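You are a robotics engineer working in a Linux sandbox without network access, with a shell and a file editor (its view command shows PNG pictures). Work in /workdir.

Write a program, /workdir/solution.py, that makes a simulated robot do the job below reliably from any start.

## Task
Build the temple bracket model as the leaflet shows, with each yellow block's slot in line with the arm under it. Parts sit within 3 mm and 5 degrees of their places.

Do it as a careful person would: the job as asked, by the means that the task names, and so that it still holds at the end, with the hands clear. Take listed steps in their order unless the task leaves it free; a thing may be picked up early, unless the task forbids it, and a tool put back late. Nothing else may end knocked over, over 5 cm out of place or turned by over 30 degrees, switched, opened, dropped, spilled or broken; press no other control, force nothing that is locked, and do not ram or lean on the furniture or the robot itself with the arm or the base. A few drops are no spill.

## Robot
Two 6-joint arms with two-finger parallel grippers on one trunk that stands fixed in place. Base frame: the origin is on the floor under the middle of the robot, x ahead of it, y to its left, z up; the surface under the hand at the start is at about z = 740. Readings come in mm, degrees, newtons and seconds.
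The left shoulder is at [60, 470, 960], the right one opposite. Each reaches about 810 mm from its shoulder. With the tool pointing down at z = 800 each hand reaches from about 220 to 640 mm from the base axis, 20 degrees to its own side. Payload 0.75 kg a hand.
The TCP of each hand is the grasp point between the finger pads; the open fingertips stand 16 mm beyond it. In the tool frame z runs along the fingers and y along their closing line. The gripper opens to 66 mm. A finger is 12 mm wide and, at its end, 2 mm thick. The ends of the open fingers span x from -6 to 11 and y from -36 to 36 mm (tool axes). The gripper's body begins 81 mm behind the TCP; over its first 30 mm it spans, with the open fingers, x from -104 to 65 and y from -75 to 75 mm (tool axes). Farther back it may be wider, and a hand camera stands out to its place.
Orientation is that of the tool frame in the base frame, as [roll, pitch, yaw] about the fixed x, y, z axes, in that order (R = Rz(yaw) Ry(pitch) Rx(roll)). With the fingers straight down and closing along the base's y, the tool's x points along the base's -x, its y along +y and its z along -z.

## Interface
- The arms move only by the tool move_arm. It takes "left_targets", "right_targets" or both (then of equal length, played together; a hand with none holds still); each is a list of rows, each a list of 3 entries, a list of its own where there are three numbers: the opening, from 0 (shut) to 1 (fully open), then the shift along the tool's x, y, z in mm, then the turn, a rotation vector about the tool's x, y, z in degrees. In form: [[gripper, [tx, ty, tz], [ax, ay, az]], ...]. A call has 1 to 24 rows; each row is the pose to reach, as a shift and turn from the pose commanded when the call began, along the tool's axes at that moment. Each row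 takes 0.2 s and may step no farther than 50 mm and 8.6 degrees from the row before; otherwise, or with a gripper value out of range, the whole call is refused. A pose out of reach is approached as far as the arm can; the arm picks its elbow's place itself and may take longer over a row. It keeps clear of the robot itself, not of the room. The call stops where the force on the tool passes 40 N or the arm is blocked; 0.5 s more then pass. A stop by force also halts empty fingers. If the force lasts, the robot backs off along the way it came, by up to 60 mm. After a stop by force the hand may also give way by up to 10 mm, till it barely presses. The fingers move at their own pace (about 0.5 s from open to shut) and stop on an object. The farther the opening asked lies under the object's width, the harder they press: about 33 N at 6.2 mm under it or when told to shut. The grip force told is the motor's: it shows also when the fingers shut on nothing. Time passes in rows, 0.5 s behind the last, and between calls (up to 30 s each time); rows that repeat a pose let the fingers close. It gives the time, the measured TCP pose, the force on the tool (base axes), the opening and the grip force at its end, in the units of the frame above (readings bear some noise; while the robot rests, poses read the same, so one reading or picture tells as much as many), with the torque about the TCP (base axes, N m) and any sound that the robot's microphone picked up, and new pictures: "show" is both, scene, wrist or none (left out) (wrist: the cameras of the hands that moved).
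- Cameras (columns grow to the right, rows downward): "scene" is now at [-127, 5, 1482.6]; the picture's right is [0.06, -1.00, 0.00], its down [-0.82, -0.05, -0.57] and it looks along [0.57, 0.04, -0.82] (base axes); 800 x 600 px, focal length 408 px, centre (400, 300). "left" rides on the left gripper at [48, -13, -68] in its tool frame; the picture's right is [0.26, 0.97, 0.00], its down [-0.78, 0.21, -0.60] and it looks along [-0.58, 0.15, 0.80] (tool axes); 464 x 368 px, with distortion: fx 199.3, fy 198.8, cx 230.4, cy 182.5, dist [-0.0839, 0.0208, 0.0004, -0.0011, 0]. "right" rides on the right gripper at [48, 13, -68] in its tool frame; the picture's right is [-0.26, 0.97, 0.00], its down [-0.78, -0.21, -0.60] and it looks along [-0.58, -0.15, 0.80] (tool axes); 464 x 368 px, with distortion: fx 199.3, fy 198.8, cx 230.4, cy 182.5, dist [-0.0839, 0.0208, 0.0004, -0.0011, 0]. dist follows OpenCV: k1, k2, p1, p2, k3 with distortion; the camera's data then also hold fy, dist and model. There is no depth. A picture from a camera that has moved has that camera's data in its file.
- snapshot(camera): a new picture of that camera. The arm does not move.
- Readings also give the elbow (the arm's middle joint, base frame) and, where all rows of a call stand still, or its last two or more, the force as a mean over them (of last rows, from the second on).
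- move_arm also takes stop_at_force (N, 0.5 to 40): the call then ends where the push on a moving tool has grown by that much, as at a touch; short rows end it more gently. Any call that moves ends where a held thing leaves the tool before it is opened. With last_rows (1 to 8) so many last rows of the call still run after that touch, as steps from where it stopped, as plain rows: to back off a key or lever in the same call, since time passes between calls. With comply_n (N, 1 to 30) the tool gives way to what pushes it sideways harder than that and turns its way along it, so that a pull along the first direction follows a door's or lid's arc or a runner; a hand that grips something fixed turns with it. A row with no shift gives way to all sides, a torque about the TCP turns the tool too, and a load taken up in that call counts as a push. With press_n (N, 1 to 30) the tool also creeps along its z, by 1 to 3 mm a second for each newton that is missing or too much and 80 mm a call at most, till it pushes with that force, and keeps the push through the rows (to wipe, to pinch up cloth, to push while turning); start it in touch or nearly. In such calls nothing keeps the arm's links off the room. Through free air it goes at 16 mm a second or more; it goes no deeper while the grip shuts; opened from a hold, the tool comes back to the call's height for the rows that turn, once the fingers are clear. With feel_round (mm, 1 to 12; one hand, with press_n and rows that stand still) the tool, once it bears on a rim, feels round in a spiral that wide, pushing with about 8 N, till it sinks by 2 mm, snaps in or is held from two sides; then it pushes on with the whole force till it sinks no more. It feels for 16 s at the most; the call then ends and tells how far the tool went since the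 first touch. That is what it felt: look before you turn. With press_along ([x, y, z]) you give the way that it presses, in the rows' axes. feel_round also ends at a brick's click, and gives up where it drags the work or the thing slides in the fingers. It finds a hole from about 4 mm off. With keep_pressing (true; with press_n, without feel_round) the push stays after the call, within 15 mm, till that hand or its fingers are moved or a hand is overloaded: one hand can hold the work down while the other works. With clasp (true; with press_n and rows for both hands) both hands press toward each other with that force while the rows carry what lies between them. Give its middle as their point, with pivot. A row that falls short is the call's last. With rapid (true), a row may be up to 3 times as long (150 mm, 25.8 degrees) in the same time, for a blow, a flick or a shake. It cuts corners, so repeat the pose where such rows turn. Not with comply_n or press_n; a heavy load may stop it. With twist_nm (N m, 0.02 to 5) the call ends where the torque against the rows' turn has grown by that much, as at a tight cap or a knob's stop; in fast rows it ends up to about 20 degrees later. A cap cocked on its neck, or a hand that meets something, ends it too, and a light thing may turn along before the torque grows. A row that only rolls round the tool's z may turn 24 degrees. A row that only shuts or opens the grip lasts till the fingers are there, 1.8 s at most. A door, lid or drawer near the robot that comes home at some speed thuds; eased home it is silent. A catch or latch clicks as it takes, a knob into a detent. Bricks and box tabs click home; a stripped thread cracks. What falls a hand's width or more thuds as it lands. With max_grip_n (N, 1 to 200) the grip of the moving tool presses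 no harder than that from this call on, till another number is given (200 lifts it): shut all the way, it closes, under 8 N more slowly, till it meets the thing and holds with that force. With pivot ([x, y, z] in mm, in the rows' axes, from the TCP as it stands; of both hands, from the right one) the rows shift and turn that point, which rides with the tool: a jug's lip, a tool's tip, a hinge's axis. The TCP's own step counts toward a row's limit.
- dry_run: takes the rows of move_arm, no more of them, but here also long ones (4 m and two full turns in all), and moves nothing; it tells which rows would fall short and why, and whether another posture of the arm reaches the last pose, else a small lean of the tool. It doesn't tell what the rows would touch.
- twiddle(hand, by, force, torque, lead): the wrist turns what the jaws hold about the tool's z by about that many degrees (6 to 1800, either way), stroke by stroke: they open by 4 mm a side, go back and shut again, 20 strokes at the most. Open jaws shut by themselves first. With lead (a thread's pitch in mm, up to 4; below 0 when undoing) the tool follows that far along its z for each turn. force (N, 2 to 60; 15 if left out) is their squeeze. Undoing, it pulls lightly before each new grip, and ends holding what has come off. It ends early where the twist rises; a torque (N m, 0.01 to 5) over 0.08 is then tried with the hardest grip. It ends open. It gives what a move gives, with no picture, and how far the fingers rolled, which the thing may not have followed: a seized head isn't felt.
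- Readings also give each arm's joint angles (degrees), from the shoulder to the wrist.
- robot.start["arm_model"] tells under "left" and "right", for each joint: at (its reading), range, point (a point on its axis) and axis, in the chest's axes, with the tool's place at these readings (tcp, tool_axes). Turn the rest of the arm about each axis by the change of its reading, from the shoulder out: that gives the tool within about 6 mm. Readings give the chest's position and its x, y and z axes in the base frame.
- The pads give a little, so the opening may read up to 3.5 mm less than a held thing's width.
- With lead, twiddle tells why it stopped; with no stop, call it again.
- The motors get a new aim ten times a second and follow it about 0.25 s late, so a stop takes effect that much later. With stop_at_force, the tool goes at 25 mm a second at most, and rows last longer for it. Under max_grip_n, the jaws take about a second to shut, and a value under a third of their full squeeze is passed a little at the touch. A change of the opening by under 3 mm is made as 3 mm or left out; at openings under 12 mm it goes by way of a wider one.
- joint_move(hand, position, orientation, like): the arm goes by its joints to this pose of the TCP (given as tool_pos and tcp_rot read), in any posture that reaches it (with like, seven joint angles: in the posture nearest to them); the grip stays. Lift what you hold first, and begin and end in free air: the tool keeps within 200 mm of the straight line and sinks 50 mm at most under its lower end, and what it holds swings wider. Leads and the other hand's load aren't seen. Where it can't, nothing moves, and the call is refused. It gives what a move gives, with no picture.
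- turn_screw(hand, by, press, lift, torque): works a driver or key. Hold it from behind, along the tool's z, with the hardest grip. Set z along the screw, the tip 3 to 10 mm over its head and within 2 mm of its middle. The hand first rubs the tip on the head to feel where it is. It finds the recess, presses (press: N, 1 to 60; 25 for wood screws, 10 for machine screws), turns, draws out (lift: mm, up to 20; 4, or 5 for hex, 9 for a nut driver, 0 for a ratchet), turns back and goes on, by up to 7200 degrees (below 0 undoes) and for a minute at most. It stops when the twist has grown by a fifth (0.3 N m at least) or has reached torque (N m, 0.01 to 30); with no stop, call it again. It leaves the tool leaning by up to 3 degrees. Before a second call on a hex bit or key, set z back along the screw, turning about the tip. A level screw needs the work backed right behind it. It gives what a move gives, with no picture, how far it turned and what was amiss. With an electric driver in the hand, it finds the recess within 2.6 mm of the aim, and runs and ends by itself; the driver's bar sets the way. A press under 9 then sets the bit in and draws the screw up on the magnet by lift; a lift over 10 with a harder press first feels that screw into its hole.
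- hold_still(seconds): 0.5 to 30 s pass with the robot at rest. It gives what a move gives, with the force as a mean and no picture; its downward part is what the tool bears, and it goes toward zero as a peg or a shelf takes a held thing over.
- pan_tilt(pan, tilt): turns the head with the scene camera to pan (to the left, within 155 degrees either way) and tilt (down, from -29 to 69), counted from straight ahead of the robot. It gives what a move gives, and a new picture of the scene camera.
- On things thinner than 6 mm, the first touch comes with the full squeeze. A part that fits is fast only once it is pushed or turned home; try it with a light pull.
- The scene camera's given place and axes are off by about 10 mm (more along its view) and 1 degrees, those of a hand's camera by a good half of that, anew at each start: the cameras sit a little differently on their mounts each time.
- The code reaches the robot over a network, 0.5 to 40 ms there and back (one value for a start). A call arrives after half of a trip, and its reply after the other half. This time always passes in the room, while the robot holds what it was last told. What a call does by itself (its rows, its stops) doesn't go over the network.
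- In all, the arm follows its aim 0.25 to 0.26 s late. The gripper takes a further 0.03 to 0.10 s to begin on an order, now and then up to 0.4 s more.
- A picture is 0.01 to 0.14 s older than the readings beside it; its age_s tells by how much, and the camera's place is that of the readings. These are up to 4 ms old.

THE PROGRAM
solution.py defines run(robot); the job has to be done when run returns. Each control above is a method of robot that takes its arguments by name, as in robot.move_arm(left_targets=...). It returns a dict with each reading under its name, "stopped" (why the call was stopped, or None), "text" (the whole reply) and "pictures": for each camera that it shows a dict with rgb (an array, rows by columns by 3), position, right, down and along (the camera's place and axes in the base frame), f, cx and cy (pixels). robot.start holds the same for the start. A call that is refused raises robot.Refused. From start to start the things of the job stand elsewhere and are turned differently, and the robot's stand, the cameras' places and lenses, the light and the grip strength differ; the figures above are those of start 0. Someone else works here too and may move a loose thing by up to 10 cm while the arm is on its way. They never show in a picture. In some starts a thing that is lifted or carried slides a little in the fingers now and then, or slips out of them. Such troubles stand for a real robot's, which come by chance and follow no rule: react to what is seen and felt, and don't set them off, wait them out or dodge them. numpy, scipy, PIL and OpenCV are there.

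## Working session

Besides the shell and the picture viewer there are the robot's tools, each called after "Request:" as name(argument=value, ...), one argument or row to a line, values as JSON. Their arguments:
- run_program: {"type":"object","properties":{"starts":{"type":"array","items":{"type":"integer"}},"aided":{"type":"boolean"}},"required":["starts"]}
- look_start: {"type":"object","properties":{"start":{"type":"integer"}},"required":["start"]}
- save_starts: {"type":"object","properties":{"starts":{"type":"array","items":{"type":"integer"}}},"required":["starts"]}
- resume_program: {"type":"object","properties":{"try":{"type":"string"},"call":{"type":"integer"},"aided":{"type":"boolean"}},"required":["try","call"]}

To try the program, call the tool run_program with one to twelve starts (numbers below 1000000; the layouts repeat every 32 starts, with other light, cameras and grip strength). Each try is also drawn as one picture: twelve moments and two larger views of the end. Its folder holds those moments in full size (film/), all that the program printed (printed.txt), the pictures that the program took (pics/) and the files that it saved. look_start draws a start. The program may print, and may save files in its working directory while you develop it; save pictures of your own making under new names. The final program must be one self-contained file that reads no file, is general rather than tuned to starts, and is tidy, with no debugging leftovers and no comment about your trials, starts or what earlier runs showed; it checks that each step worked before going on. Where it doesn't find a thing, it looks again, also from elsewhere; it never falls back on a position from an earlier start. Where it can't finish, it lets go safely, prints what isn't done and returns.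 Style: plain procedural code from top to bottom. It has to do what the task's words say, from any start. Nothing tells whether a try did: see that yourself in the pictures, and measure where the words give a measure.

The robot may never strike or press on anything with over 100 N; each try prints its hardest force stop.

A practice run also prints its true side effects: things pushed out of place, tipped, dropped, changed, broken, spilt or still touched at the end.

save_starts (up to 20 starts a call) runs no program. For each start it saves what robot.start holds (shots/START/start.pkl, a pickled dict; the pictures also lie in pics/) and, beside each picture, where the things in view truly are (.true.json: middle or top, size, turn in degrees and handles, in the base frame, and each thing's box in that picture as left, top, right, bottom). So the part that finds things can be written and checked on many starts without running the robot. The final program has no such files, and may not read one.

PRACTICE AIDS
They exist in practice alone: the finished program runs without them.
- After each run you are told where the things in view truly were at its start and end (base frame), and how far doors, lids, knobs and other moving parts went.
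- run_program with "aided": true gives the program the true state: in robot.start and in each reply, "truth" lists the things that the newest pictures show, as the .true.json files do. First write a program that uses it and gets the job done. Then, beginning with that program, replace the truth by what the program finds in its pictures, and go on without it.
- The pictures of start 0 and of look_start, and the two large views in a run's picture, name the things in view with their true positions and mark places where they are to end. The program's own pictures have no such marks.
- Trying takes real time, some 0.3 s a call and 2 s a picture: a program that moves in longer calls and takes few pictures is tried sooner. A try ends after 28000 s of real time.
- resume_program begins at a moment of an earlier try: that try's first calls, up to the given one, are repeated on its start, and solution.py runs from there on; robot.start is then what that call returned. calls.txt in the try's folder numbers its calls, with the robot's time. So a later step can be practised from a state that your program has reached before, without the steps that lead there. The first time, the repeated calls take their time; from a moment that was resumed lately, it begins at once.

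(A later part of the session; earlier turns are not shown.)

View /tmp/end_a.png

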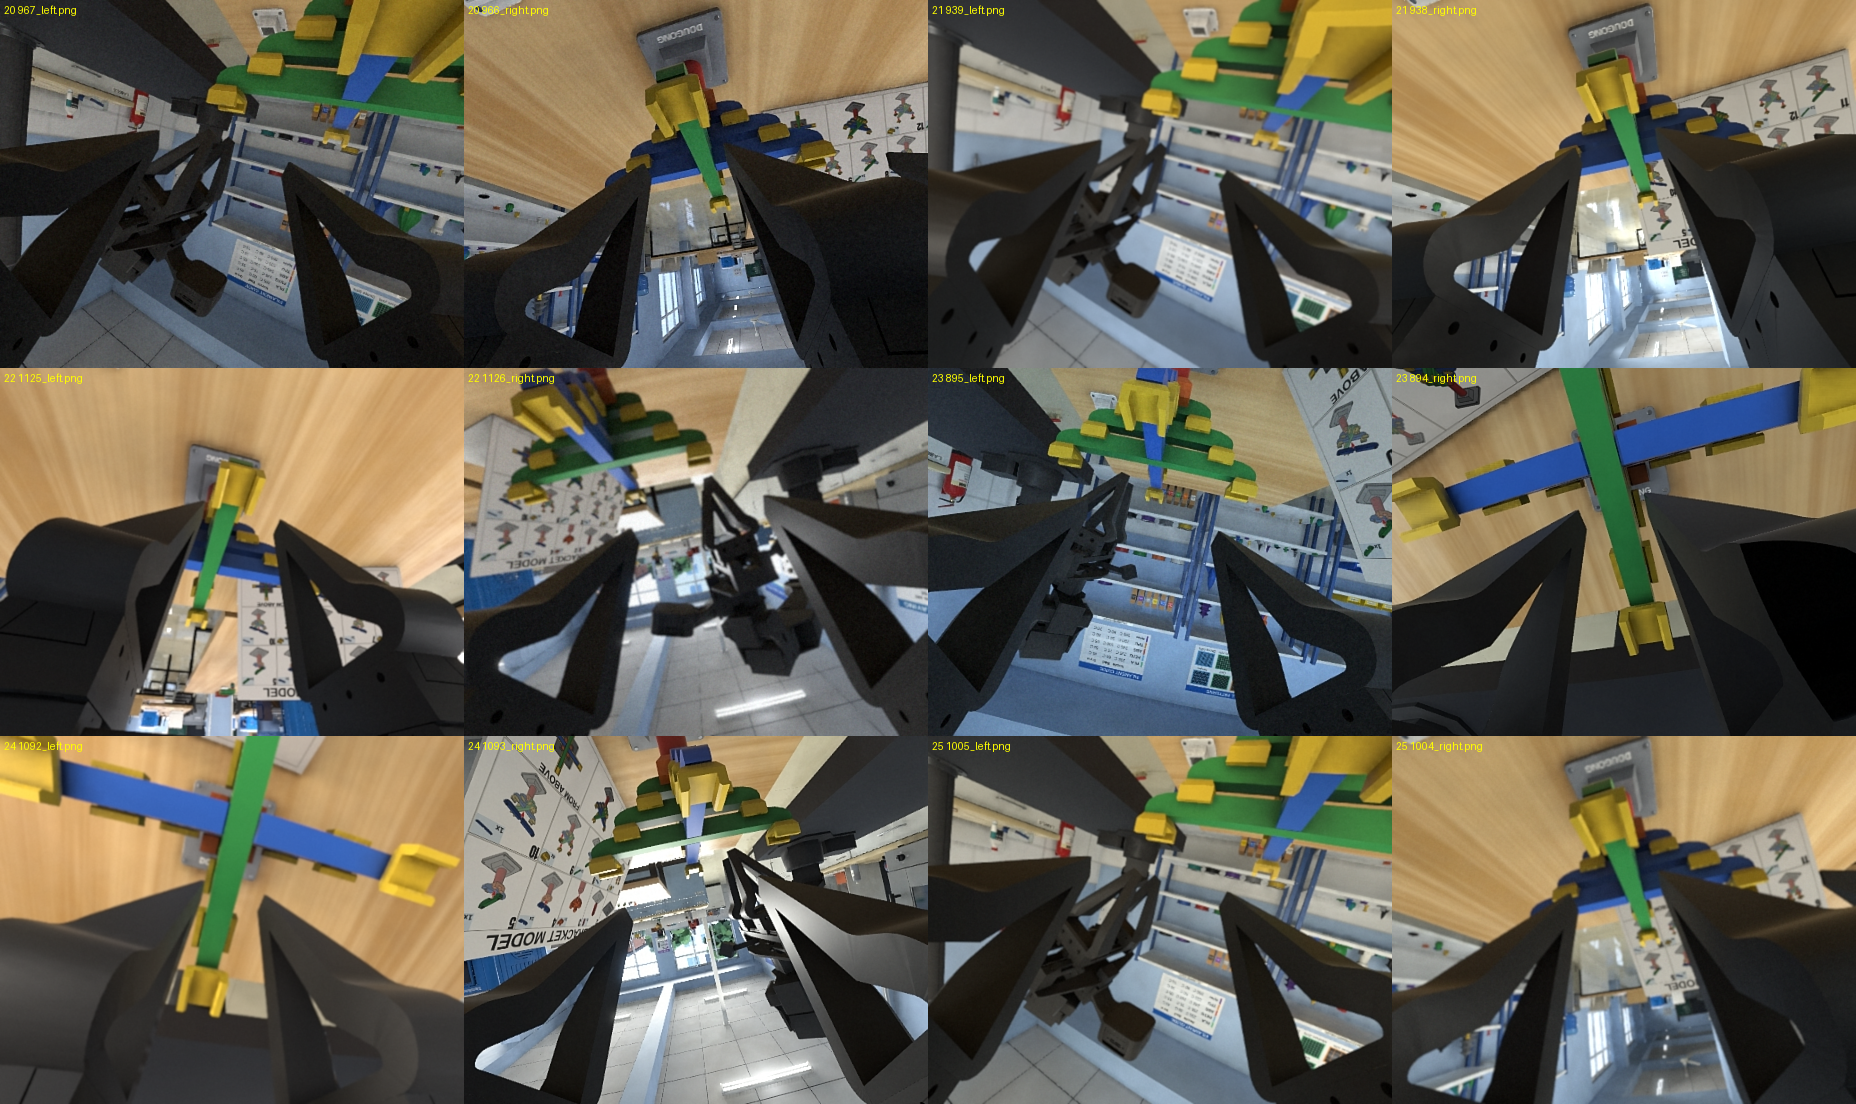

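View /tmp/end_b.png

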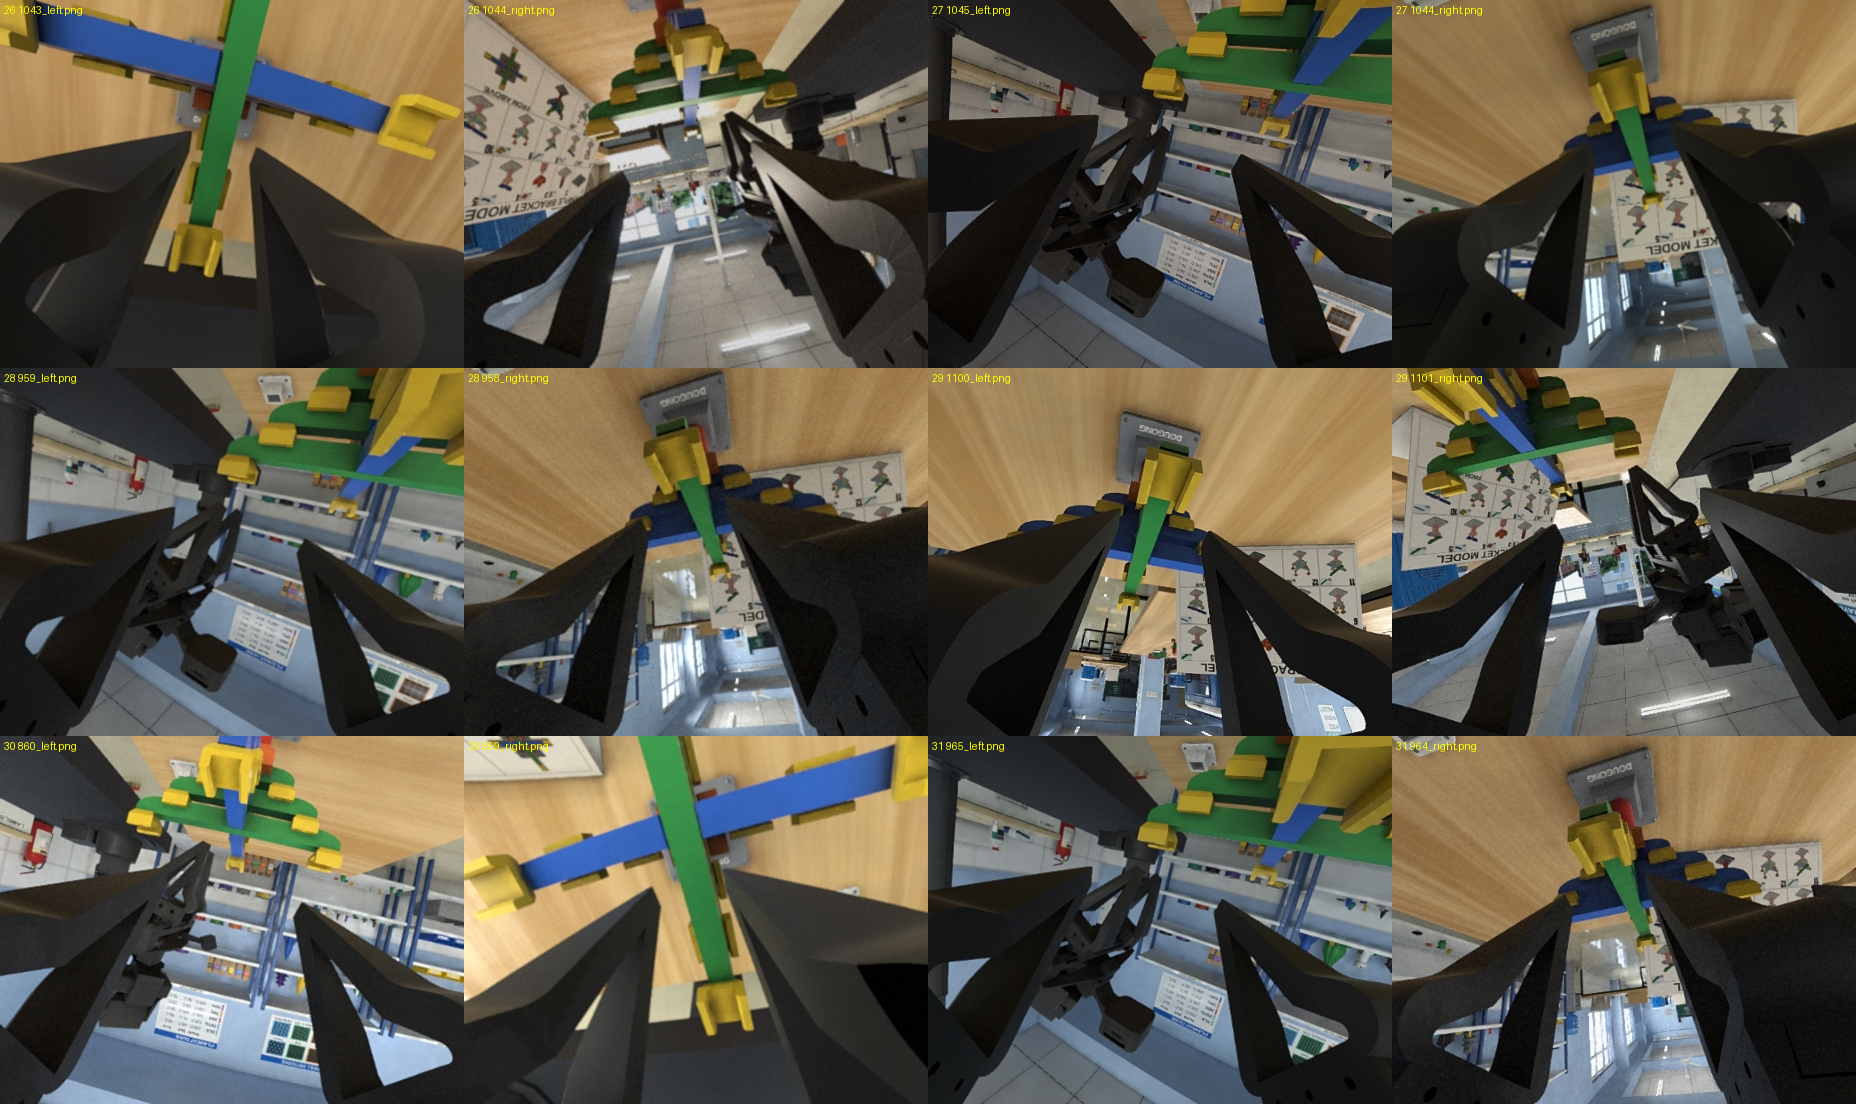

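```bash
cd /workdir && cmp solution.py runs/036_start20/solution.py && cmp solution.py runs/036_start31/solution.py && echo "identical to tested"; python3 -m py_compile solution.py && echo compiles; grep -nE "^(import|from) " solution.py; grep -nE "open\(|truth|pickle|imwrite|\.save\(|np\.load|TODO|debug" solution.py; wc -l solution.py; sed -n 1,30p solution.py
```

```text
identical to tested
compiles
7:import itertools
9:import cv2
10:import numpy as np
11:from scipy.linalg import block_diag
12:from scipy.spatial import ConvexHull
13:from scipy.spatial.transform import Rotation
1968 solution.py
"""Builds the temple bracket model with two arms.

The program keeps a map of solids (WORLD): the parts, the base, the leaflet and the two hands. Every picture
of a hand camera is explained by fitting the edges of these solids, which also tells where the hands truly
are. Lengths are in mm, angles in degrees, and a pose is a 4 x 4 matrix.
"""
import itertools

import cv2
import numpy as np
from scipy.linalg import block_diag
from scipy.spatial import ConvexHull
from scipy.spatial.transform import Rotation

TABLE = 740.0
HANDS = ('left', 'right')
WORLD = {}


# ---------------------------------------------------------------- poses

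def pose(shift=(0, 0, 0), turn=(0, 0, 0)):
    """A pose from a shift and a rotation vector or matrix."""
    T = np.eye(4)
    T[:3, 3] = shift
    T[:3, :3] = cv2.Rodrigues(np.radians(np.array(turn, float)))[0] if np.ndim(turn) == 1 else turn
    return T


def yawed(angle):
```

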